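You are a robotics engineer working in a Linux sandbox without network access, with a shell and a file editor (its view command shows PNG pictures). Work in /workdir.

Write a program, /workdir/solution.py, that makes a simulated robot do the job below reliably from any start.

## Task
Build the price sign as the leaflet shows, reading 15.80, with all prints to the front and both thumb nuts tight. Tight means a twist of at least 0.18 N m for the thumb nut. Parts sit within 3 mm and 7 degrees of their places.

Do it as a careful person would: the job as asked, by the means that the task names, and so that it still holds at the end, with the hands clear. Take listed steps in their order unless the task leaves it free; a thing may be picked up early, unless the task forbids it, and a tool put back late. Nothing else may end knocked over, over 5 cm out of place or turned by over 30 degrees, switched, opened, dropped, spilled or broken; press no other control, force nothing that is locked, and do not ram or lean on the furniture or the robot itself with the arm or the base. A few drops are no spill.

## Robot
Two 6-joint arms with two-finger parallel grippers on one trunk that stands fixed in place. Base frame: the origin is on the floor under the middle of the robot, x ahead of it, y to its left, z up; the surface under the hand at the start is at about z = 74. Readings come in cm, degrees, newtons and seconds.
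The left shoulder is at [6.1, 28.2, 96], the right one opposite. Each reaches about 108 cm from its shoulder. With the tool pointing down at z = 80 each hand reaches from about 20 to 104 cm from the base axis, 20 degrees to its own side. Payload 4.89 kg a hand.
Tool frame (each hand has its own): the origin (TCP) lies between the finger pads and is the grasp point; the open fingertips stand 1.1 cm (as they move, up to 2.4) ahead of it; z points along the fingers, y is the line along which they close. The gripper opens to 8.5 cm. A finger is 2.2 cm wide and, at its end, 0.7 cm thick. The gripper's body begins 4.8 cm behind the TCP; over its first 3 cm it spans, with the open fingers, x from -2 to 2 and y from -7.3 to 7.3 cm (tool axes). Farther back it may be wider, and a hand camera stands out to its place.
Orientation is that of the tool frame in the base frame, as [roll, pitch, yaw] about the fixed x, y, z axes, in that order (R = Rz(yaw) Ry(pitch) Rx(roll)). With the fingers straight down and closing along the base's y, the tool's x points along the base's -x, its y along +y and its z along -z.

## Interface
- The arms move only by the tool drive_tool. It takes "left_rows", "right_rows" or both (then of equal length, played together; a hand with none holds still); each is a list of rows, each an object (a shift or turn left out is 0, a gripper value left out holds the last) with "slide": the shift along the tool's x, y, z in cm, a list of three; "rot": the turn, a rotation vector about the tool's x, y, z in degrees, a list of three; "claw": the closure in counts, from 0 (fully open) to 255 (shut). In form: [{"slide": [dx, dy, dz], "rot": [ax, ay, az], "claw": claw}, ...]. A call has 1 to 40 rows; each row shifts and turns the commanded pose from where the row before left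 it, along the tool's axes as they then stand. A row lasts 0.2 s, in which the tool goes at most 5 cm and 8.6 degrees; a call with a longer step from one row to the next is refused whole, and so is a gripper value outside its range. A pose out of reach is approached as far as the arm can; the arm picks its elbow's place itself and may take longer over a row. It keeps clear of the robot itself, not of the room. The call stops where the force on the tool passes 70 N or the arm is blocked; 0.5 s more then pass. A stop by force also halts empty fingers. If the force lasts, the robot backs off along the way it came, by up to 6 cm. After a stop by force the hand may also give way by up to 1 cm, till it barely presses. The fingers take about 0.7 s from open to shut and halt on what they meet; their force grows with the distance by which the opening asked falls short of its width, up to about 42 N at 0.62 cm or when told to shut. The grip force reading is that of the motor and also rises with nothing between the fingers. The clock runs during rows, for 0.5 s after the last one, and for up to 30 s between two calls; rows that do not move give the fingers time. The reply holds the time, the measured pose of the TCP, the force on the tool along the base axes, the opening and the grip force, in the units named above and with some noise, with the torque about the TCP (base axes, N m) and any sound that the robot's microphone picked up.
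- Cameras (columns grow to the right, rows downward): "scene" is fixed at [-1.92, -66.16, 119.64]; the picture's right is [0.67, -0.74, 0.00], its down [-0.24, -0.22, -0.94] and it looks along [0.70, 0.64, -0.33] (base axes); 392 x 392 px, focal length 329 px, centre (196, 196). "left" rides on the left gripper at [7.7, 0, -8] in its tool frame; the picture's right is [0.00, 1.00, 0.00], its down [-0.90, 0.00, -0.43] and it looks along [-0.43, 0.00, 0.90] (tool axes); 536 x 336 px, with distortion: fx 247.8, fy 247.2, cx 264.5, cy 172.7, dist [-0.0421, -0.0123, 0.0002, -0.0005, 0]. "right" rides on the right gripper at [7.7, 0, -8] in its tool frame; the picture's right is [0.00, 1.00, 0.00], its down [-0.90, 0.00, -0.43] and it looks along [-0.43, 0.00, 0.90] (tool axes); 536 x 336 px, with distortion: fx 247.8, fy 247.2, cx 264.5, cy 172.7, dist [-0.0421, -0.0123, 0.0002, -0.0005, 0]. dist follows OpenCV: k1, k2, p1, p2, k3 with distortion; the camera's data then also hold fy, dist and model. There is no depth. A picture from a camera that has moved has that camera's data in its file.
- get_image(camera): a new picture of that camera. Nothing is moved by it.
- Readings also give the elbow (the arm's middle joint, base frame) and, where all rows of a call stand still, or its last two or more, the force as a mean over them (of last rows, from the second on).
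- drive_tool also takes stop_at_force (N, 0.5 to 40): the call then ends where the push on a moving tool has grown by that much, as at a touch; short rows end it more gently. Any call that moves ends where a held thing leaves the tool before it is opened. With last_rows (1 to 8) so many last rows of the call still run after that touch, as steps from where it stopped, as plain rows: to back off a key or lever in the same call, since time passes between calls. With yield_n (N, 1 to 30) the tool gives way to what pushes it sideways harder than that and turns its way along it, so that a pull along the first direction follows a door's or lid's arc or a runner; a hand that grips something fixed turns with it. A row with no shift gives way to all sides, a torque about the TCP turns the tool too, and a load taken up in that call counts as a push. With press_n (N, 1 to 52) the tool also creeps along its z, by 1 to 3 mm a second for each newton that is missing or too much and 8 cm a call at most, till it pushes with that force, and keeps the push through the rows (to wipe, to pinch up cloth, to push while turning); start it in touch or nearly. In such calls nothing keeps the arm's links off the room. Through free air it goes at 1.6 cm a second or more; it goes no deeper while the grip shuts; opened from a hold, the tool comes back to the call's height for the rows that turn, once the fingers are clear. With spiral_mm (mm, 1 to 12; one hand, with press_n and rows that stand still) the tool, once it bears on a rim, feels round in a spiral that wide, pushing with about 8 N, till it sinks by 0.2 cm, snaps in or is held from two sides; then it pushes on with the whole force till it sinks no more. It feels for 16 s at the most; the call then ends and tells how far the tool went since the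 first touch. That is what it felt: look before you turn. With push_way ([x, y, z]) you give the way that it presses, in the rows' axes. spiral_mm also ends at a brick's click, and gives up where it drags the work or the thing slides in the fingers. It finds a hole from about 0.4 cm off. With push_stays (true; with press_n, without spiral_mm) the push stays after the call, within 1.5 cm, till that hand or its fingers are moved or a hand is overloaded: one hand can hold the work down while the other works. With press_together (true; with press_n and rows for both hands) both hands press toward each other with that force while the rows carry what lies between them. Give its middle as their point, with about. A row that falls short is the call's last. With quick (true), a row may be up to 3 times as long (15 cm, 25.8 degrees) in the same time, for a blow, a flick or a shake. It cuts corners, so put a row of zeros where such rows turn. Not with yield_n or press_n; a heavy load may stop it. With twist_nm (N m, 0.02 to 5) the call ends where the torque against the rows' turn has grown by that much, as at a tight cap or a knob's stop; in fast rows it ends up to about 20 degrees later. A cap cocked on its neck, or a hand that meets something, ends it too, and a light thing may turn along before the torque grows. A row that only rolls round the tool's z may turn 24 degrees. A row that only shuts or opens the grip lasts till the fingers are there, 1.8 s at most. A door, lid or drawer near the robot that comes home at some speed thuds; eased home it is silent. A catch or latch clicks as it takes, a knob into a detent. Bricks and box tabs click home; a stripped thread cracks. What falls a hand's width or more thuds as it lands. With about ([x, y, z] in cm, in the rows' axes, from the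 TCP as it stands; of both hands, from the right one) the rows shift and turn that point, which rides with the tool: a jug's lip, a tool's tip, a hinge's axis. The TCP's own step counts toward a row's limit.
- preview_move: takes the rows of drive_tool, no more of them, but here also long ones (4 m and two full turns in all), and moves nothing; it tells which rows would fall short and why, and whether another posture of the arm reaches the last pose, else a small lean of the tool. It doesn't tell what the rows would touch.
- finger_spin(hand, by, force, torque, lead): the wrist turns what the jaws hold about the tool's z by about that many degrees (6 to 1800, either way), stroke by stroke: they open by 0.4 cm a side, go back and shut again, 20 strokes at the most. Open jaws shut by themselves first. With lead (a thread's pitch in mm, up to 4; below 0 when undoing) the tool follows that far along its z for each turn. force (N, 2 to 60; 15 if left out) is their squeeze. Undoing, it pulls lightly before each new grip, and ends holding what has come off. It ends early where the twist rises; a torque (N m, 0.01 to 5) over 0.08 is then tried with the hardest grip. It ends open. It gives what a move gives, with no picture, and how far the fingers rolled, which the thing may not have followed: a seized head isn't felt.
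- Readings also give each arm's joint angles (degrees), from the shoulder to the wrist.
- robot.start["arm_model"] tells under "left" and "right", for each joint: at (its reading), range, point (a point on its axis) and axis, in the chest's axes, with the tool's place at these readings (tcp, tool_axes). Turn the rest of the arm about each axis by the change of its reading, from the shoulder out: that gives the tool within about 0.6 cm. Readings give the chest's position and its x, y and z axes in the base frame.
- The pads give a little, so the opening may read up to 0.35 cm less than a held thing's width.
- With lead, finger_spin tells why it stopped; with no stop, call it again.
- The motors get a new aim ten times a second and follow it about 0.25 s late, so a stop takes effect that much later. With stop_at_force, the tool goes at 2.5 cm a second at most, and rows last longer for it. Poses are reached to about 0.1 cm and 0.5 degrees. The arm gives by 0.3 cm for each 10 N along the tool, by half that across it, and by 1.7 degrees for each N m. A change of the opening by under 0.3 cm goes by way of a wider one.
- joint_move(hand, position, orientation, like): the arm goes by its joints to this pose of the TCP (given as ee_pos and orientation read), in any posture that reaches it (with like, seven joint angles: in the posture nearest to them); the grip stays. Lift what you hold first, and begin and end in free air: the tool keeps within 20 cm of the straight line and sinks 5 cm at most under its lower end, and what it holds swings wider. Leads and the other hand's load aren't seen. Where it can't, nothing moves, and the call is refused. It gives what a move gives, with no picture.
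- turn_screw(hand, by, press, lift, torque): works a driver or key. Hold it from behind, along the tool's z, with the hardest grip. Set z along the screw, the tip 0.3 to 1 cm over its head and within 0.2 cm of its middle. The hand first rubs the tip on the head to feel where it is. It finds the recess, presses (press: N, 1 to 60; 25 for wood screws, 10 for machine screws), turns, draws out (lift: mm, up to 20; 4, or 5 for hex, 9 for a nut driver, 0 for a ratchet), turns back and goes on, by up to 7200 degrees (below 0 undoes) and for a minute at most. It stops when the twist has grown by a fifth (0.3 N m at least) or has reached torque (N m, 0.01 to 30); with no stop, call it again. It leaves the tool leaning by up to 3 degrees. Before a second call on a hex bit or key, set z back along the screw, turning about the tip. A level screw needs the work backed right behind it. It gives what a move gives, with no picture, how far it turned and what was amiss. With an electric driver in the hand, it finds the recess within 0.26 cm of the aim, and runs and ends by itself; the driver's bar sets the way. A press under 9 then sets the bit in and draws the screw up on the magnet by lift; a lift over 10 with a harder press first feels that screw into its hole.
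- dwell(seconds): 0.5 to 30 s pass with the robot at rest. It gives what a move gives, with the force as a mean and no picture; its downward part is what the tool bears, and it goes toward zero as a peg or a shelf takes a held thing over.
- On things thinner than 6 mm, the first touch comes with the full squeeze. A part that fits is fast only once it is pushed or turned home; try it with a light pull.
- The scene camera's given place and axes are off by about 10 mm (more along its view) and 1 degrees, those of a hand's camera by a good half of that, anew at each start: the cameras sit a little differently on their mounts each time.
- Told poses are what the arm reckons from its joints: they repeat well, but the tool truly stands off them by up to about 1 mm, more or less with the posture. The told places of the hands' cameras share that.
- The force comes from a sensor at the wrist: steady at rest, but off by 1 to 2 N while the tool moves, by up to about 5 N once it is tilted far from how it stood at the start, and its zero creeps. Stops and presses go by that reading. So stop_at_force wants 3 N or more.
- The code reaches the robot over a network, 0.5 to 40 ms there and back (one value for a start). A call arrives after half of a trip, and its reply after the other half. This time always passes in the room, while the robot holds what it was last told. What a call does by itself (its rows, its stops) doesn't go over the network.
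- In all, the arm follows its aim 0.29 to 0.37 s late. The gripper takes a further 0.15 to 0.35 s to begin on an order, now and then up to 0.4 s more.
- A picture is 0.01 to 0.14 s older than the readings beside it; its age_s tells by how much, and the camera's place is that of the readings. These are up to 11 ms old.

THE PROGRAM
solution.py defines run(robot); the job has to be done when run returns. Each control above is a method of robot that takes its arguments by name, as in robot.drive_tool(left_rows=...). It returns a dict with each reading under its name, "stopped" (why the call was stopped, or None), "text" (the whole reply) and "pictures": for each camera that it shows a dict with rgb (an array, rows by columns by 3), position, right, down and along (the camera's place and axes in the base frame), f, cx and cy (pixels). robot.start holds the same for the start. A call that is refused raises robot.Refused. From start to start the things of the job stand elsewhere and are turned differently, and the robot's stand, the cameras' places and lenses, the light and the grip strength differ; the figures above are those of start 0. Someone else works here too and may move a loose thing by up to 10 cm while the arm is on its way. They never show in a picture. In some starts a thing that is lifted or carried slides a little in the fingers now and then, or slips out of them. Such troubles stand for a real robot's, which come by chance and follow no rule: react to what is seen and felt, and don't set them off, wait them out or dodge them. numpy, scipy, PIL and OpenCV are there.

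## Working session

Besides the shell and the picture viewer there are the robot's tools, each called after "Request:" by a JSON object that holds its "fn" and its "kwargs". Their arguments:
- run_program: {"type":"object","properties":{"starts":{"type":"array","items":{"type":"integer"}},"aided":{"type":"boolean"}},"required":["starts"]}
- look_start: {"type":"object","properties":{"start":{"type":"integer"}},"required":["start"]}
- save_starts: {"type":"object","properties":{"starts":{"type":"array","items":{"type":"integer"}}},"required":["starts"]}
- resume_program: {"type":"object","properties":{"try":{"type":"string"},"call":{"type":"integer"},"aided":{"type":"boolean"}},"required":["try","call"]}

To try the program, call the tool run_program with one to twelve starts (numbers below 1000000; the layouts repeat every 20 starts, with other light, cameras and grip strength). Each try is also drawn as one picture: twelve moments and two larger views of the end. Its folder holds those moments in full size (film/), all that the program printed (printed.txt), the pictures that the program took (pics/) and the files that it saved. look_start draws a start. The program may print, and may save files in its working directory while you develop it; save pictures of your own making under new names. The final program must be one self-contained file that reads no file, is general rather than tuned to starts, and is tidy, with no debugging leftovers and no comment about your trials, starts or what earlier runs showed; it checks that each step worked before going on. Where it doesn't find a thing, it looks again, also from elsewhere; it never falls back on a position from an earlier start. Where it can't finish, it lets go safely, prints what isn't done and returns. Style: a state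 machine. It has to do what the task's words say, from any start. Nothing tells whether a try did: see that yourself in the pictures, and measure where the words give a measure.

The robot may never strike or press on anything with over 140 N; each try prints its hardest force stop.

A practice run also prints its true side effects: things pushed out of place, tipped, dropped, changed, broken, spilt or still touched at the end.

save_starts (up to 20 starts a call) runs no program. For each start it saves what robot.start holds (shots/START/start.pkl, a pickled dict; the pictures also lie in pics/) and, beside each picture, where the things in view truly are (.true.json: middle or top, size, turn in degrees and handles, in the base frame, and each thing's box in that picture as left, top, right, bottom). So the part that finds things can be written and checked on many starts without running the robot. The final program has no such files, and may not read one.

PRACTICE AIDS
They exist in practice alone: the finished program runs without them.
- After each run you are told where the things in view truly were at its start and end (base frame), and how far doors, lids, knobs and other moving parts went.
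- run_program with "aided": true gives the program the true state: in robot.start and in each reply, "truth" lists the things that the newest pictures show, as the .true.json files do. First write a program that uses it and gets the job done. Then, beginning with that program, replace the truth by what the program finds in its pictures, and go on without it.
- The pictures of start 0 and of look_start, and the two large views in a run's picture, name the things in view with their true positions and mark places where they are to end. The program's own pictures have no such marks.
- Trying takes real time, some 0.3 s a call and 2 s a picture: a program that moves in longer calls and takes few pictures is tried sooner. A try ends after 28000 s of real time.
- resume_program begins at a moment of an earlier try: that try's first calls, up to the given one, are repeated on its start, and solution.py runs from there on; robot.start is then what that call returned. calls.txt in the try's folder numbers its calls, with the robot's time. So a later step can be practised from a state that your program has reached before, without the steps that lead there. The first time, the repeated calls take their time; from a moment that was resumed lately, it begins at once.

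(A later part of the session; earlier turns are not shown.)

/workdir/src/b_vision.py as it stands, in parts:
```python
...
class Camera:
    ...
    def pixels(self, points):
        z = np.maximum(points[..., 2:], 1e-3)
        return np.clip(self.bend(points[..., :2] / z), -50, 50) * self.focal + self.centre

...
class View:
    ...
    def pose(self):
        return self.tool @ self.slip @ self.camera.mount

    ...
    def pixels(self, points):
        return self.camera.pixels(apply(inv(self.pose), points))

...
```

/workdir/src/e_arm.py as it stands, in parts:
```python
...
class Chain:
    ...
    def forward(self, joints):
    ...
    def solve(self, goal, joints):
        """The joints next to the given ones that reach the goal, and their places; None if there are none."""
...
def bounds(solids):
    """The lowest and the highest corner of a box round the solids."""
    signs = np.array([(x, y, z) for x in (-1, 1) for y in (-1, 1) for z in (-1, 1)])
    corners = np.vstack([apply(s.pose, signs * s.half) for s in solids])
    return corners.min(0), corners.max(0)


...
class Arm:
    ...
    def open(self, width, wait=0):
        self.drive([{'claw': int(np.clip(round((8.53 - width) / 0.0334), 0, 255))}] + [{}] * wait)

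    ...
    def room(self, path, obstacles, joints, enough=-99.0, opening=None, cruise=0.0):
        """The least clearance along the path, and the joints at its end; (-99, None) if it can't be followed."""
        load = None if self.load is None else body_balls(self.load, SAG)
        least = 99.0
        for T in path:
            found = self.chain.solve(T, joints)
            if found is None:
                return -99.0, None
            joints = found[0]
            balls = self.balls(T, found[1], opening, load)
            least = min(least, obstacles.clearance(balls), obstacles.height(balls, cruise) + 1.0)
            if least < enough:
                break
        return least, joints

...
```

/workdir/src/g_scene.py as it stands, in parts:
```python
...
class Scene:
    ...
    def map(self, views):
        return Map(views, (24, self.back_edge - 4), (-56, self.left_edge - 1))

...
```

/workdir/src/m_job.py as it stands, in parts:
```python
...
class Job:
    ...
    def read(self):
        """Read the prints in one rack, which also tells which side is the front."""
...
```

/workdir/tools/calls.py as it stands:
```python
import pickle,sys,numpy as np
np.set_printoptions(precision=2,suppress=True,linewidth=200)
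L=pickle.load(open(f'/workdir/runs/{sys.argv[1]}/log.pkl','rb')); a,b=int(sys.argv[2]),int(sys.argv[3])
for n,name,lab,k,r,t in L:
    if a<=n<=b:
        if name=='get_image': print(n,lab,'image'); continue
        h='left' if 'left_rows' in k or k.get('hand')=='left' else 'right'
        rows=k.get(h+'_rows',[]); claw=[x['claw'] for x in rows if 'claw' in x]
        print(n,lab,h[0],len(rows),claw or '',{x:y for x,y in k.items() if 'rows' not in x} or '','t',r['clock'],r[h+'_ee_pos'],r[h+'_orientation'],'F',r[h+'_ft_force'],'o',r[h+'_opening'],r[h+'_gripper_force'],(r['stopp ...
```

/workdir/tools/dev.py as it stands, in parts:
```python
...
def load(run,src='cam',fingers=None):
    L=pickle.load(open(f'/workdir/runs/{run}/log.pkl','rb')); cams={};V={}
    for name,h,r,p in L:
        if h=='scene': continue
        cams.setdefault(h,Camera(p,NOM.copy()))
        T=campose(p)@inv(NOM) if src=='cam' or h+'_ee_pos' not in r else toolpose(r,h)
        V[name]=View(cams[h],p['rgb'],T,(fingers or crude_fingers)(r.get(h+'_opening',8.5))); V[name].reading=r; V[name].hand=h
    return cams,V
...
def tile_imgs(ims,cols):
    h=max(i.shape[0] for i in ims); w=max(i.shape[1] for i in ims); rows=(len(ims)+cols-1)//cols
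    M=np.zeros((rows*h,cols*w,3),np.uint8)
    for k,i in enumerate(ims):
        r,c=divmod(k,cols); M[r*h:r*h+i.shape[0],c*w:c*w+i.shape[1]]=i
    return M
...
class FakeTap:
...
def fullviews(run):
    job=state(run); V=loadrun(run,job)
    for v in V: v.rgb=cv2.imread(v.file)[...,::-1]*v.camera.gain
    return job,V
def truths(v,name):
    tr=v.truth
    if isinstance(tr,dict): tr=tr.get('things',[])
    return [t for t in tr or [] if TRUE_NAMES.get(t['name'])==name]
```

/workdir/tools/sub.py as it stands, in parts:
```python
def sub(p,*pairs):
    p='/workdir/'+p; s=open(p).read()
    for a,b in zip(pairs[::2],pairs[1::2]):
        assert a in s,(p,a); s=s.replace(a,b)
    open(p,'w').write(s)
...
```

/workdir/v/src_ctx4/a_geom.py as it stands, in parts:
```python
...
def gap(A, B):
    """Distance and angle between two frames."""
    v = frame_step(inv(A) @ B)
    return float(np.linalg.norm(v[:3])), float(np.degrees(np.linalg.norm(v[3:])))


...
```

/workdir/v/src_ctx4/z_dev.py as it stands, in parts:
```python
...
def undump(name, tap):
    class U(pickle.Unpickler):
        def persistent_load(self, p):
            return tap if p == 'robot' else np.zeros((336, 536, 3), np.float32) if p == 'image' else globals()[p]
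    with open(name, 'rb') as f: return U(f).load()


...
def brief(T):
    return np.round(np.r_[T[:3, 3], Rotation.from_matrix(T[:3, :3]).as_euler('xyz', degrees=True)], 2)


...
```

```bash
cd /workdir; tail -60 runs/024_start103/notes.txt | cut -c1-220; cat drops.py
```

```text
[108] 194s choose nut
[108] 194s find nut
    found left 0.0 err -0.08 0.11 0.00 yaw 0.0 tilt 0
    SETBACK find the nut is not where it was
[110] 196s search nut
    search nut True [(np.float64(1.07), array([ 65.07, -22.9 ,  -0.01]))] err -0.07 0.10 0.00 yaw 0.0 tilt 0
[114] 200s choose nut
[114] 200s find nut
    found left 0.0 err -0.07 0.10 0.00 yaw 0.0 tilt 0
    SETBACK find the nut is not where it was
[116] 202s search nut
    search nut True [(np.float64(1.16), array([ 65.05, -22.87,   0.  ]))] err -0.05 0.07 0.00 yaw 0.0 tilt 0
[120] 206s choose nut
[120] 206s find nut
    found left 0.0 err -0.05 0.07 0.00 yaw 0.0 tilt 0
    SETBACK find the nut is not where it was
[122] 207s search nut
    search nut True [(np.float64(1.16), array([ 65.05, -22.86,   0.  ]))] err -0.05 0.06 0.00 yaw 0.0 tilt 0
[126] 211s choose nut
[126] 211s find nut
    found left 0.0 err -0.05 0.06 0.00 yaw 0.0 tilt 0
    SETBACK find the nut is not where it was
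[128] 213s search nut
    search nut True [(np.float64(1.15), array([ 65.07, -22.88,  -0.  ]))] err -0.07 0.08 0.00 yaw 0.0 tilt 0
[132] 217s choose nut
[132] 217s find nut
    found left 0.0 err -0.07 0.08 0.00 yaw 0.0 tilt 0
    SETBACK find the nut is not where it was
[134] 219s search nut
    search nut True [(np.float64(1.16), array([ 65.05, -22.84,  -0.  ]))] err -0.05 0.04 0.00 yaw 0.0 tilt 0
[138] 222s choose nut
[138] 222s find nut
    found left 0.0 err -0.05 0.04 0.00 yaw 0.0 tilt 0
    SETBACK find the nut is not where it was
[140] 224s give_up nut
[142] 229s finish nut
Traceback (most recent call last):
  File "solution.py", line 1920, in run
    job.advance()
    ~~~~~~~~~~~^^
  File "solution.py", line 1294, in advance
    self.state = getattr(self, self.state)()
                 ~~~~~~~~~~~~~~~~~~~~~~~~~^^
  File "solution.py", line 1767, in finish
    arm.travel(HOMES[arm.side], self.obstacles(arm))
    ~~~~~~~~~~^^^^^^^^^^^^^^^^^^^^^^^^^^^^^^^^^^^^^^
  File "solution.py", line 838, in travel
    path = self.route(goal, obstacles)
  File "solution.py", line 827, in route
    least, joints = self.room(fine, obstacles, joints, enough, cruise=height)
                    ~~~~~~~~~^^^^^^^^^^^^^^^^^^^^^^^^^^^^^^^^^^^^^^^^^^^^^^^^
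  File "solution.py", line 786, in room
    found = self.chain.solve(T, joints)
  File "solution.py", line 586, in solve
    T, points, axes = self.forward(joints)
                      ~~~~~~~~~~~~^^^^^^^^
  File "solution.py", line 574, in forward
    turns = Rotation.from_rotvec(self.axes * np.radians(joints - self.rest)[:, None]).as_matrix()
                                                        ~~~~~~~^~~~~~~~~~~
TypeError: unsupported operand type(s) for -: 'NoneType' and 'float'


import json
_Job = Job


class Job(_Job):
    """drop samples"""
    def choose(self):
        if not hasattr(self, 'order'):
            self.rng = np.random.default_rng(int(abs(self.robot.start['right_ee_pos'][0] * 100)))
            self.order = [int(k) for k in self.rng.permutation([0, 2, 3, 5, 6, 7, 8, 9, 10, 11, 12, 13])[:8]]
            self.samples = []
        if self.part is None:
            if not self.order:
                return 'finish'
            self.step = self.order.pop()
        return _Job.choose(self)

    def carry(self):
        arm = self.arm
        path = arm.route(self.over(self.seat(self.grip.seat_yaw), self.how.hover), self.obstacles(arm))
        if path is None:
            raise Trouble('no way')
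        rows = []
        k = int(self.rng.integers(0, len(path)))
        for T in path[:k + 3][:39]:
            step = frame_step(inv(arm.aim) @ T)
            rows.append({'slide': step[:3].tolist(), 'rot': np.degrees(step[3:]).tolist()})
            arm.aim = T
        rows[min(k, len(rows) - 1)]['claw'] = 40
        arm.read(self.robot.drive_tool(**{f'{arm.side}_rows': rows})); arm.aim = arm.pose
        return 'recover'

    def recover(self):
        arm, part, scene = self.arm, self.part, self.scene
        part.pose, part.carrier, arm.load = arm.pose @ arm.load.pose, None, None
        arm.open(8.5, 5)
        self.floor = TABLE_HEIGHT + min(part.height + 3, 20)
        arm.rise(max(3, self.floor + 4 - arm.pose[2, 3]))
        first = self.robot.calls
        x, y = part.pose[:2, 3]
        found = []
        for dx, dy, yaw, lean in ((-3, -9, -10, 0), (3, 9, 10, 15)):
            self.peek((x + dx, y + dy, TABLE_HEIGHT), yaw, (43, 38, 34, 49), (lean, lean - 12), (0, 20, -20))
            found += [t for n, ts in self.robot.seen.items() if TRUE_NAMES.get(n) == part.name for t in ts
                      if not any(np.linalg.norm(apply(o.pose, (0, 0, o.height / 2)) - t['centre']) < 2 for o in scene.things if o.name == part.name)]
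        if found:
            t = found[0]
            print('DROP', part.name, brief(part.pose)[:3], t['centre'], t['yaw'], t['tilt'], t['foot_top_z'])
            mid = self.robot.calls
            size = max(t['size'])
            views = [self.peek(t['centre'], yaw, [max(20, size * 1.2) + d for d in (0, 4, 9, 15)], (0, 12), (0, 25, -25)) for yaw in (-100, 0, 100)]
            dump(self, self.robot, f'state_drop_{self.robot.calls}.pkl')
            self.samples.append((first, mid, self.robot.calls, t))
            json.dump(self.samples, open('samples.json', 'w'))
            lump = Thing('nut', planar(*t['centre'][:2], TABLE_HEIGHT, t['yaw']))
            lump.kind = lump.name = 'lump'; lump.placed = True
            w = max(t['size'][0], 2.5) if part.kind in ('bar', 'rail', 'board') else size
            lump.solids = [box('unknown', both(w), both(size if w == size and size < 20 else 7.5), (0, t['foot_top_z'][1] - 74))]
            scene.things.append(lump)
        else:
            print('LOST', part.name)
        self.part, self.floor, self.setbacks = None, TABLE_HEIGHT, 0
        return 'choose'
```

```bash
cd /workdir; cat tools/dev.py; cat tools/sub.py; cat tools/summ.py; cat tools/lint.py
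```

```text
import pickle,sys,glob,os,time
import numpy as np,cv2
np.set_printoptions(precision=3,suppress=True,linewidth=200)
for f in sorted(glob.glob('/workdir/src/[a-w]_*.py')): exec(compile(open(f).read(),f,'exec'))
_a=np.radians(25.45)
NOM=frame((7.7,0,-8),np.array([[0,1,0],[-np.cos(_a),0,-np.sin(_a)],[-np.sin(_a),0,np.cos(_a)]]).T)
def campose(p):
    return frame(p['position'],Rotation.from_matrix(np.column_stack([p['right'],p['down'],p['along']])).as_matrix())
def toolpose(r,h): return frame(r[h+'_ee_pos'],Rotation.from_euler('xyz',r[h+'_orientation'],degrees=True).as_matrix())
def crude_fingers(o):
    return [box('unknown',(-1.6,1.8),(s*(o/2-0.4),s*(o/2+1.9)),(-4,2.9-1.2*(o/8.5)**2)) for s in(-1,1)]+[box('unknown',(-2.2,2.2),(s*(o/2-0.4),s*7.6),(-8,-0.6-1.2*(o/8.5)**2)) for s in(-1,1)]
def load(run,src='cam',fingers=None):
    L=pickle.load(open(f'/workdir/runs/{run}/log.pkl','rb')); cams={};V={}
    for name,h,r,p in L:
        if h=='scene': continue
        cams.setdefault(h,Camera(p,NOM.copy()))
        T=campose(p)@inv(NOM) if src=='cam' or h+'_ee_pos' not in r else toolpose(r,h)
        V[name]=View(cams[h],p['rgb'],T,(fingers or crude_fingers)(r.get(h+'_opening',8.5))); V[name].reading=r; V[name].hand=h
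    return cams,V
def draw(view,edges,s=3,crop=None,gamma=0.8):
    im=cv2.resize((255*(view.rgb[...,::-1]/255)**gamma).astype(np.uint8),None,fx=s,fy=s,interpolation=cv2.INTER_CUBIC)
    for e in edges:
        if e.view is not view or not len(e.points): continue
        at,_=e.project(); m=e.misses()
        for p,mm,st in zip(at,m,e.strength):
            c=(0,255,0) if abs(mm)<0.4 and st>.15 else (255,255,0) if abs(mm)<0.8 and st>.15 else (255,0,255) if st>.15 else (255,0,0)
            cv2.circle(im,tuple(np.round(((p+0.5)*s-0.5)*8).astype(int)),8,c,-1,cv2.LINE_AA,3)
    if crop is not None: x0,y0,x1,y1=crop; im=im[y0*s:y1*s,x0*s:x1*s]
    return im
def rectify(view,T,xs,ys,res=40):
    x=np.arange(xs[0],xs[1],1/res);y=np.arange(ys[1],ys[0],-1/res)
    P=np.stack([*np.meshgrid(x,y),np.zeros((len(y),len(x)))],-1)
    return view.sample(view.pixels(apply(T,P)))
def tile_imgs(ims,cols):
    h=max(i.shape[0] for i in ims); w=max(i.shape[1] for i in ims); rows=(len(ims)+cols-1)//cols
    M=np.zeros((rows*h,cols*w,3),np.uint8)
    for k,i in enumerate(ims):
        r,c=divmod(k,cols); M[r*h:r*h+i.shape[0],c*w:c*w+i.shape[1]]=i
    return M
def geofit(edges,make,p0,free,sig=None):
    """refine named geometry params together with nothing else (poses fixed)"""
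    from scipy.optimize import least_squares
    S0=make(p0); loc=[]
    for e in edges:
        l=np.zeros_like(e.points)
        for k in np.unique(e.owner): m=e.owner==k; l[m]=apply(inv(S0[k].pose),e.points[m])/S0[k].half
        loc.append(l)
    def setp(x):
        p={**p0,**dict(zip(free,x))}; S=make(p)
        for e,l in zip(edges,loc):
            for k in np.unique(e.owner): m=e.owner==k; e.points[m]=apply(S[k].pose,l[m]*S[k].half)
        return p
    x0=np.array([p0[k] for k in free])
    def res(x):
        setp(x); return np.concatenate([e.misses()*np.sqrt(e.strength) for e in edges if len(e.points)]+[(x-x0)*3])
    r=least_squares(res,x0,loss='cauchy',f_scale=0.4,diff_step=1e-4,max_nfev=15)
    return setp(r.x)
def bundle(F,makers,p0,free,sig=0.3,lens=None,iters=4):
    """joint refinement of the Fit's unknowns and geometry params. makers: {body: fn(p)->solids}"""
    edges=[e for e in F.edges if len(e.points)]
    loc={}
    for e in edges:
        if e.body in makers:
            S0=e.body.solids; l=np.zeros_like(e.points)
            for k in np.unique(e.owner): m=e.owner==k; l[m]=apply(inv(S0[k].pose),e.points[m])/S0[k].half
            loc[id(e)]=l
    def setp(p):
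        for b,mk in makers.items(): b.solids=mk(p)
        for e in edges:
            if id(e) in loc:
                S=e.body.solids
                for k in np.unique(e.owner): m=e.owner==k; e.points[m]=apply(S[k].pose,loc[id(e)][m]*S[k].half)
        for c,(f0,c0) in (lens or {}).items():
            c.focal=f0*(1+p['df']/100); c.centre=c0+np.array([p['dcx'],p['dcy']])*10
    p=dict(p0); n=6*len(F.unknowns); st=np.concatenate([e.strength for e in edges])
    for it in range(iters):
        setp(p); r=np.concatenate([e.misses() for e in edges]); J=np.zeros((len(r),n+len(free))); o=0
        for e in edges:
            sl=slice(o,o+len(e.points)); o+=len(e.points)
            for k,(thing,_,_) in enumerate(F.unknowns):
                if thing is e.body: J[sl,6*k:6*k+6]=e.slopes(inv(e.view.pose)@e.body.pose)
                elif thing is e.view.camera: J[sl,6*k:6*k+6]=-e.slopes(np.eye(4))
                elif thing is e.view: J[sl,6*k:6*k+6]=-e.slopes(inv(e.view.camera.mount))
        for j,name in enumerate(free):
            setp({**p,name:p[name]+1e-3}); J[:,n+j]=(np.concatenate([e.misses() for e in edges])-r)*1e3
        w=st/(1+(r/0.6)**2)**2/0.36; H=J.T@(J*w[:,None]); g=J.T@(r*w)
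        for k,(thing,name,al) in enumerate(F.unknowns):
            i=np.arange(6*k,6*k+6); H[i,i]+=1/al**2; g[i]+=frame_step(inv(F.priors[k])@getattr(thing,name))/al**2
        for j,name in enumerate(free): H[n+j,n+j]+=1/sig**2; g[n+j]+=(p[name]-p0[name])/sig**2
        d=-np.linalg.solve(H,g)
        for k,(thing,name,_) in enumerate(F.unknowns): setattr(thing,name,getattr(thing,name)@step_frame(d[6*k:6*k+6]))
        for j,name in enumerate(free): p[name]+=d[n+j]
    setp(p); return p
def mad(F): return round(float(np.median(np.abs(np.concatenate([e.misses()[e.strength>.3] for e in F.edges if len(e.points)])))),3)
def show(p): return {k:round(float(v),3) for k,v in p.items()}
def mnt(c): return np.r_[c.mount[:3,3],np.degrees(frame_step(inv(NOM)@c.mount)[3:])]
M12={'right':[7.744,.448,-8.017,-.007,-.148,-.47],'left':[7.957,.208,-8.119,-.541,.681,-.134]}
def setmount(cams,M=M12):
    for h,c in cams.items(): c.mount=frame(M[h][:3],NOM[:3,:3]@Rotation.from_rotvec(M[h][3:],degrees=True).as_matrix())
def gridimg(im,xs,ys,res,gain=1.0,gamma=0.8,label=''):
    M=(255*np.clip(im*gain/255,0,1)**gamma).astype(np.uint8)[...,::-1].copy()
    for X in np.arange(np.ceil(xs[0]),xs[1]): u=int((X-xs[0])*res); cv2.line(M,(u,0),(u,10),(255,0,0)); cv2.putText(M,str(int(X)),(u-4,22),0,.4,(255,0,0))
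    for Y in np.arange(np.ceil(ys[0]),ys[1]): v=int((ys[1]-Y)*res); cv2.line(M,(0,v),(10,v),(255,0,0)); cv2.putText(M,str(int(Y)),(12,v+4),0,.4,(255,0,0))
    cv2.putText(M,label,(30,M.shape[0]-6),0,.45,(0,255,0)); return M
def rect(v,T,xs,ys,res,**k): return gridimg(rectify(v,T,xs,ys,res),xs,ys,res,**k)
UP=turn('x',90)
exec(compile(open('/workdir/src/z_dev.py').read(),'z_dev','exec'))
class FakeTap:
    seen={}
def state(run,pat='last'):
    f=sorted(glob.glob(f'/workdir/runs/{run}/state_{pat}*.pkl'))[0]; return undump(f,FakeTap())
def loadrun(run,job=None):
    """[(call,label,side,view,truth)] for each hand picture of a dev run"""
    job=job or state(run); L=pickle.load(open(f'/workdir/runs/{run}/log.pkl','rb'))
    gets=[l for l in L if l[1]=='get_image']; pics=sorted(glob.glob(f'/workdir/runs/{run}/pics/*.png'),key=lambda f:int(os.path.basename(f).split('_')[0]))[-len(gets):]
    last=None; out=[]; k=0
    for l in L:
        if l[1]!='get_image':
            if 'left_ee_pos' in l[4]: last=l[4]
            continue
        f=pics[k]; k+=1; h=l[3]['camera']
        if h=='scene' or last is None: continue
        v=View(job.arms[h].camera,cv2.imread(f)[...,::-1],toolpose(last,h),finger_solids(last[h+'_opening'])); v.call,v.label,v.side,v.truth,v.opening,v.file=l[0],l[2],h,l[4].get('truth'),last[h+'_opening'],f
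        out.append(v)
    return out
import json
def start_truth(s):
    T={}
    for c in ('scene','right','left'):
        for t in json.load(open(f'/workdir/shots/{s%20}/pics/000_{c}.true.json'))['things']: T[(t['name'],tuple(t['centre']))]=t
    out={}
    for (n,_),t in T.items():
        if n in TRUE_NAMES: out.setdefault(TRUE_NAMES[n],[]).append(true_pose(t))
    return out
def survey_views(run):
    V=[v for v in loadrun(run) if v.label.startswith('survey')][:6]
    for h in ('left','right'):
        W=[v for v in V if v.side==h]
        for v in W: v.rgb=cv2.imread(v.file)[...,::-1].astype(np.float32)
        g=PALETTE[TABLE]/table_colour(W)
        for v in W: v.rgb=(v.rgb*g).astype(np.float32)
    return V
def fullviews(run):
    job=state(run); V=loadrun(run,job)
    for v in V: v.rgb=cv2.imread(v.file)[...,::-1]*v.camera.gain
    return job,V
def truths(v,name):
    tr=v.truth
    if isinstance(tr,dict): tr=tr.get('things',[])
    return [t for t in tr or [] if TRUE_NAMES.get(t['name'])==name]
def sub(p,*pairs):
    p='/workdir/'+p; s=open(p).read()
    for a,b in zip(pairs[::2],pairs[1::2]):
        assert a in s,(p,a); s=s.replace(a,b)
    open(p,'w').write(s)
def cut(p,a,b,new):
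    p='/workdir/'+p; s=open(p).read(); i=s.index(a); j=len(s) if b is None else s.index(b,i)
    open(p,'w').write(s[:i]+new+s[j:])
import sys,re,glob,numpy as np,collections
D=collections.defaultdict(list)
for f in [g for a in sys.argv[1:] for g in sorted(glob.glob(f'/workdir/runs/{a}*/notes.txt'))]:
    lab=''
    for l in open(f):
        if l.startswith('['):
            w=l.split(); lab=w[3] if len(w)>3 else ''; lab='tile' if lab in('1','5','.','8','0','unit') else lab; continue
        w=l.split()
        if not w: continue
        num=lambda s:[float(x) for x in re.findall(r'-?\d+\.?\d*',s)]
        try:
            if w[0]=='found' and w[1] in('left','right'): D['found',lab].append([float(w[2])]+num(l.split('err')[1])[:4])
            if w[0]=='above' and 'err' in l: D['above',lab].append(num(l.split(')')[1].split('err')[0])+num(l.split('err')[1])[:4])
            if w[0]=='base' and 'err' in l: D['base',lab].append([float(w[1])]+num(l.split('err')[1])[:4])
            if w[0]=='verify': D['verify',lab].append(num(l.split('err')[0])[:7])
            if w[0]=='lifted': D['lifted',lab].append(num(l))
            if w[0]=='stopped' : D['stopped',lab].append(num(l.split('[')[-1]))
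        except Exception as e: print(f,l,e)
np.set_printoptions(precision=2,suppress=True,linewidth=200)
for k in sorted(D):
    n=max(len(x) for x in D[k]); A=np.array([x for x in D[k] if len(x)==n])
    print(k,len(A),'min',A.min(0),'med',np.median(A,0),'max',A.max(0))
import ast,sys,builtins,symtable,re
src=open(sys.argv[1]).read(); top=symtable.symtable(src,'s','exec')
defined={s.get_name() for s in top.get_symbols() if s.is_assigned() or s.is_imported() or s.is_namespace()}
used=set()
def walk(t):
    for s in t.get_symbols():
        if s.is_referenced() and (s.is_global() or t is top):
            used.add(s.get_name())
            if s.get_name() not in defined and not hasattr(builtins,s.get_name()): print('undefined',s.get_name(),'in',t.get_name())
        if t.get_type()=='function' and s.is_local() and not s.is_referenced() and not s.is_parameter() and s.get_name()!='_' and not any(s.get_name() in [x.get_name() for x in c.get_symbols()] for c in t.get_children()): print('unused local',s.get_name(),'in',t.get_name())
    for c in t.get_children(): walk(c)
walk(top)
if len(sys.argv)>2:
    print('unused globals',sorted(defined-used-{'run'}))
    attrs={n.attr for n in ast.walk(ast.parse(src)) if isinstance(n,ast.Attribute) and isinstance(n.ctx,ast.Load)}
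    print('unused attrs',sorted({n.attr for n in ast.walk(ast.parse(src)) if isinstance(n,ast.Attribute) and isinstance(n.ctx,ast.Store)}-attrs))
    print('unused methods',[f.name for c in ast.parse(src).body if isinstance(c,ast.ClassDef) for f in c.body if isinstance(f,ast.FunctionDef) and f.name not in attrs and not f.name.startswith('__') and f"'{f.name}'" not in src])
    print('long lines',[k+1 for k,l in enumerate(src.split('\n')) if len(l)>120])
```

```bash
cd /workdir; cat > tools/t31.py <<'EOF'
exec(open('/workdir/tools/dev.py').read())
job,V=fullviews('024_start103')
v=[v for v in V if v.call==109][0]
cv2.imwrite('/workdir/pics/a.png',cv2.imread(v.file))
print(brief(v.tool),job.arm.side,job.arm.joints,job.arm.chain.range, brief(job.arm.aim), brief(job.arm.pose))
for t in job.scene.things: print(t.name,brief(t.pose),bounds(t.solids) if t.name=='lump' else '')
EOF
python tools/t31.py; python tools/calls.py 024_start103 139 143
```

```text
139 find nut l 4   t 224.3 [62.34, -22.18, 98.98] [-179.9, -0.1, -179.8] F [-0.4, -0.4, 0.0] o 8.53 0.0 
140 find nut image
141 give_up nut l 1 [0]  t 225.2 [62.36, -22.19, 98.98] [-179.9, -0.1, -179.8] F [-0.4, -0.1, 0.0] o 8.53 0.0 
142 give_up nut l 5  {'stop_at_force': 30} t 228.7 [62.29, -22.13, 105.96] [-179.8, 0.0, -179.8] F [-0.2, 0.0, -0.2] o 8.53 0.1 Traceback (most recent call last):
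  File "/workdir/tools/t31.py", line 3, in <module>
    v=[v for v in V if v.call==109][0]
      ~~~~~~~~~~~~~~~~~~~~~~~~~~~~~^^^
IndexError: list index out of range
```

View /workdir/pics/a.png

```text
The path /workdir/pics/a.png does not exist. Please provide a valid path.
```

```bash
cd /workdir; sed -i 's/v.call==109/v.call==110/' tools/t31.py; python tools/t31.py
```

```text
[ 62.4  -22.19  99.   180.     0.   179.7 ] left [39.6 64.2  2.3 66.6 89.9 39.8] [[-167.  167.]
 [ -92.  109.]
 [  14.  161.]
 [ -63.  270.]
 [-167.  167.]
 [-172.  172.]] [ 62.51 -22.11 105.94 180.     0.   180.  ] [  62.29  -22.13  105.96 -179.8     0.   -179.8 ]
base [ 59.69   0.27  74.01  -0.14  -0.04 -91.12] 
leaflet [ 86.05  -6.41  74.     0.     0.   -92.89] 
tile rack [ 62.53  34.14  74.     0.     0.   -85.44] 
8 [ 61.74  44.01  74.8    0.     0.   -85.44] 
unit [ 62.27  37.43  74.8    0.     0.   -85.44] 
3 [ 62.79  30.85  74.8    0.     0.   -85.44] 
5 [ 63.32  24.27  74.8    0.     0.   -85.44] 
tile rack [ 45.25  31.89  74.     0.     0.   -91.42] 
6 [ 45.5   41.78  74.8    0.     0.   -91.42] 
0 [ 45.33  35.18  74.8    0.     0.   -91.42] 
1 [ 45.17  28.59  74.8    0.     0.   -91.42] 
. [ 45.    21.99  74.8    0.     0.   -91.42] 
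star rack [  86.76   24.85   74.      0.      0.   -104.55] 
star [  86.76   24.85   74.8     0.      0.   -104.55] 
board rack [  76.09  -34.25   74.      0.      0.   -100.92] 
board [  76.09  -34.25   74.8     0.      0.   -100.92] 
post rack [  50.76  -37.89   74.02    0.      0.   -101.82] 
post [ 50.05 -41.32  74.82   0.     0.    78.18] 
rail [  76.43    2.15   74.      0.      0.   -109.55] 
nut [ 65.05 -22.84  74.     0.     0.    -0.  ] 
nut [ 58.86 -24.66  74.     0.     0.    -1.71] 
lump [50.7 -3.4 74.   0.   0.  82. ] (array([-12.8 ,  -3.75,   0.  ]), array([12.8 ,  3.75,  1.4 ]))
lump [ 54.2 -27.5  74.    0.    0.  -39. ] (array([-9.2, -9.2,  0. ]), array([ 9.2,  9.2, 18.4]))
```

View /workdir/pics/a.png

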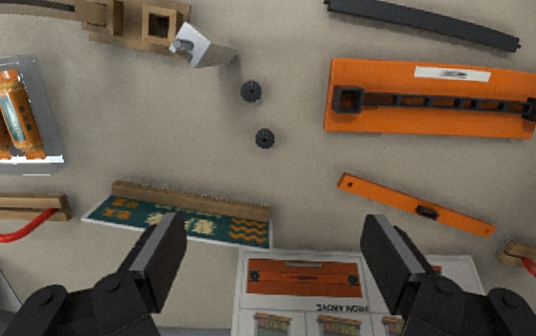

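```bash
cd /workdir; python - <<'EOF'
exec(open('/workdir/tools/sub.py').read())
sub('src/e_arm.py','''            found = self.chain.solve(T, joints)
            if found is None:
                return -99.0, None
''','''            found = self.chain.solve(T, joints)
            if found is None and gap(T, self.aim)[0] < 4:
                found = self.joints, self.chain.forward(self.joints)[1]
            if found is None:
                return -99.0, None
''','''                if least < enough:
                    break
                if max(gap''','''                if joints is None or least < enough:
                    break
                if max(gap''')
EOF
cat > tools/samples.py <<'EOF'
exec(open('/workdir/tools/dev.py').read())
def samples():
    for run in sorted(glob.glob('/workdir/runs/024_*')):
        run=os.path.basename(run); job0,V=fullviews(run); S=json.load(open(f'/workdir/runs/{run}/samples.json')); prev=[]
        for first,mid,last,t in S:
            job=undump(f'/workdir/runs/{run}/state_drop_{last}.pkl',FakeTap())
            wide=[v for v in V if first<v.call<=mid]; close=[v for v in V if mid<v.call<=last]
            ts=[u for v in close for u in truths(v,job.part.name) if np.linalg.norm(np.array(u['centre'])-t['centre'])<1.5]
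            t=ts[-1] if ts else t
            job.scene.things=[x for x in job.scene.things if x.kind!='lump']
            yield f'{run[-3:]}_{last}',job,wide,close,t,list(prev)
            prev.append((job.part,t))
EOF
cat > tools/t32.py <<'EOF'
exec(open('/workdir/tools/samples.py').read())
ims=[]
for name,job,wide,close,t,prev in samples():
    print(name,job.part.name,len(wide),len(close),t['centre'],t['size'],t['yaw'],t['tilt'],t['foot_top_z'])
    row=[]
    for v in close[:2]:
        c=v.pixels(np.array(t['centre'])); d=np.linalg.norm(v.pose[:3,3]-t['centre']); r=max(28,int(248*max(t['size'])*0.62/d))
        im=cv2.getRectSubPix(np.clip(v.rgb,0,255).astype(np.uint8),(2*r,2*r),tuple(map(float,c)))
        row.append(cv2.resize(im[...,::-1],(125,125),interpolation=cv2.INTER_CUBIC))
    im=np.hstack(row); cv2.putText(im,name+' '+job.part.name,(2,12),0,.42,(255,255,255)); ims.append(im)
cv2.imwrite('/workdir/pics/a.png',tile_imgs(ims,6))
print(t)
EOF
python tools/t32.py
```

```text
100_67 8 2 3 [72.7, 20.6, 79.5] [3.4, 0.9, 7.0] -92.0 0 [76.0, 83.0]
100_92 1 2 3 [70.3, 8.6, 79.7] [3.4, 0.9, 7.0] -88.0 11 [76.0, 83.5]
100_119 board 2 3 [77.0, -6.9, 76.3] [25.6, 0.4, 7.2] -89.0 90 [75.5, 77.1]
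100_145 . 2 3 [70.8, 3.6, 77.3] [1.6, 0.9, 7.0] -84.0 86 [76.6, 78.0]
100_170 bar 2 3 [67.7, -2.2, 76.3] [25.6, 1.8, 1.4] 94.0 0 [75.6, 77.0]
100_194 post 1 3 [59.2, -0.7, 75.0] [2.0, 2.0, 18.4] -32.0 90 [74.0, 76.0]
100_220 star 2 3 [81.6, 24.8, 75.4] [7.2, 0.4, 8.8] -89.0 106 [73.9, 77.0]
100_244 nut 1 3 [70.1, 11.8, 79.0] [2.6, 2.6, 1.6] -156.0 79 [77.6, 80.5]
101_66 bar 2 3 [60.9, -3.6, 76.3] [25.6, 1.8, 1.4] 92.0 0 [75.6, 77.0]
101_93 unit 2 3 [69.5, 23.0, 74.4] [4.2, 0.8, 7.0] -105.0 90 [74.0, 74.8]
101_119 board 2 3 [66.1, -15.3, 79.2] [25.6, 0.4, 7.2] -95.0 0 [75.6, 82.8]
101_144 post 2 3 [46.5, -7.7, 75.0] [2.0, 2.0, 18.4] -84.0 90 [74.0, 76.0]
101_170 star 2 3 [69.9, 18.6, 75.2] [7.2, 0.4, 8.8] -77.0 104 [73.8, 76.7]
101_194 rail 2 3 [64.1, -3.5, 79.7] [29.2, 2.4, 2.6] 88.0 0 [78.4, 81.0]
101_219 post 2 3 [46.5, -7.7, 75.0] [2.0, 2.0, 18.4] -84.0 90 [74.0, 76.0]
102_68 . 2 3 [59.9, 4.8, 77.6] [1.6, 0.9, 7.0] -8.0 90 [76.8, 78.4]
102_92 rail 2 3 [67.8, -0.4, 75.2] [29.2, 2.4, 2.6] -96.0 90 [74.0, 76.4]
102_118 8 2 3 [64.8, 41.7, 78.3] [3.4, 0.9, 7.0] -90.0 0 [74.8, 81.8]
102_143 post 2 3 [75.1, 0.1, 75.0] [2.0, 2.0, 18.4] 21.0 90 [74.0, 76.0]
102_168 post 2 3 [75.1, 0.1, 75.0] [2.0, 2.0, 18.4] 21.0 90 [74.0, 76.0]
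102_194 star 2 3 [76.4, 17.3, 74.2] [7.2, 0.4, 8.8] -95.0 90 [74.0, 74.4]
102_221 nut 2 3 [85.4, -6.7, 74.8] [2.6, 2.6, 1.6] -65.0 180 [74.0, 75.6]
102_248 unit 2 3 [61.4, 20.7, 75.6] [4.2, 0.8, 7.0] 0.0 90 [74.0, 77.1]
103_67 bar 2 3 [50.7, -3.4, 74.7] [25.6, 1.8, 1.4] 82.0 180 [74.0, 75.4]
103_91 post 2 3 [54.2, -27.5, 83.2] [2.0, 2.0, 18.4] -39.0 0 [74.0, 92.4]
104_66 nut 2 3 [41.7, 2.8, 78.7] [2.6, 2.6, 1.6] 88.0 5 [77.7, 79.6]
104_91 8 2 3 [72.6, 38.4, 77.5] [3.4, 0.9, 7.0] -86.0 0 [74.0, 81.0]
104_116 1 2 3 [59.7, 18.1, 74.4] [3.4, 0.9, 7.0] 4.0 90 [74.0, 74.9]
104_142 board 2 3 [73.0, -19.3, 74.2] [25.6, 0.4, 7.2] -5.0 90 [74.0, 74.4]
104_168 star 2 3 [83.5, 23.8, 77.3] [7.2, 0.4, 8.8] -69.0 44 [73.9, 80.6]
105_67 post 2 3 [66.9, -27.2, 83.2] [2.0, 2.0, 18.4] -102.0 0 [74.0, 92.4]
108_67 nut 2 3 [84.3, -45.2, 75.2] [2.6, 2.6, 1.6] -68.0 90 [73.5, 76.9]
108_91 post 2 3 [59.2, -25.5, 83.2] [2.0, 2.0, 18.4] -100.0 0 [74.0, 92.4]
108_116 8 2 3 [65.9, 49.1, 77.5] [3.4, 0.9, 7.0] 100.0 180 [74.0, 81.0]
108_141 . 2 3 [62.0, 7.6, 79.1] [1.6, 0.9, 7.0] -86.0 0 [75.6, 82.6]
111_67 unit 2 3 [62.3, 32.0, 74.4] [4.2, 0.8, 7.0] -169.0 90 [74.0, 74.8]
111_94 8 2 3 [71.2, -3.6, 79.1] [3.4, 0.9, 7.0] -88.0 5 [75.6, 82.6]
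111_119 1 2 3 [57.7, 28.8, 78.3] [3.4, 0.9, 7.0] -80.0 0 [74.8, 81.8]
111_146 nut 2 3 [71.4, -16.4, 79.1] [2.6, 2.6, 1.6] 19.0 152 [77.5, 80.6]
{'name': 'thumb nut', 'centre': [71.4, -16.4, 79.1], 'size': [2.6, 2.6, 1.6], 'yaw': 19.0, 'tilt': 152, 'foot_top_z': [77.5, 80.6]}
```

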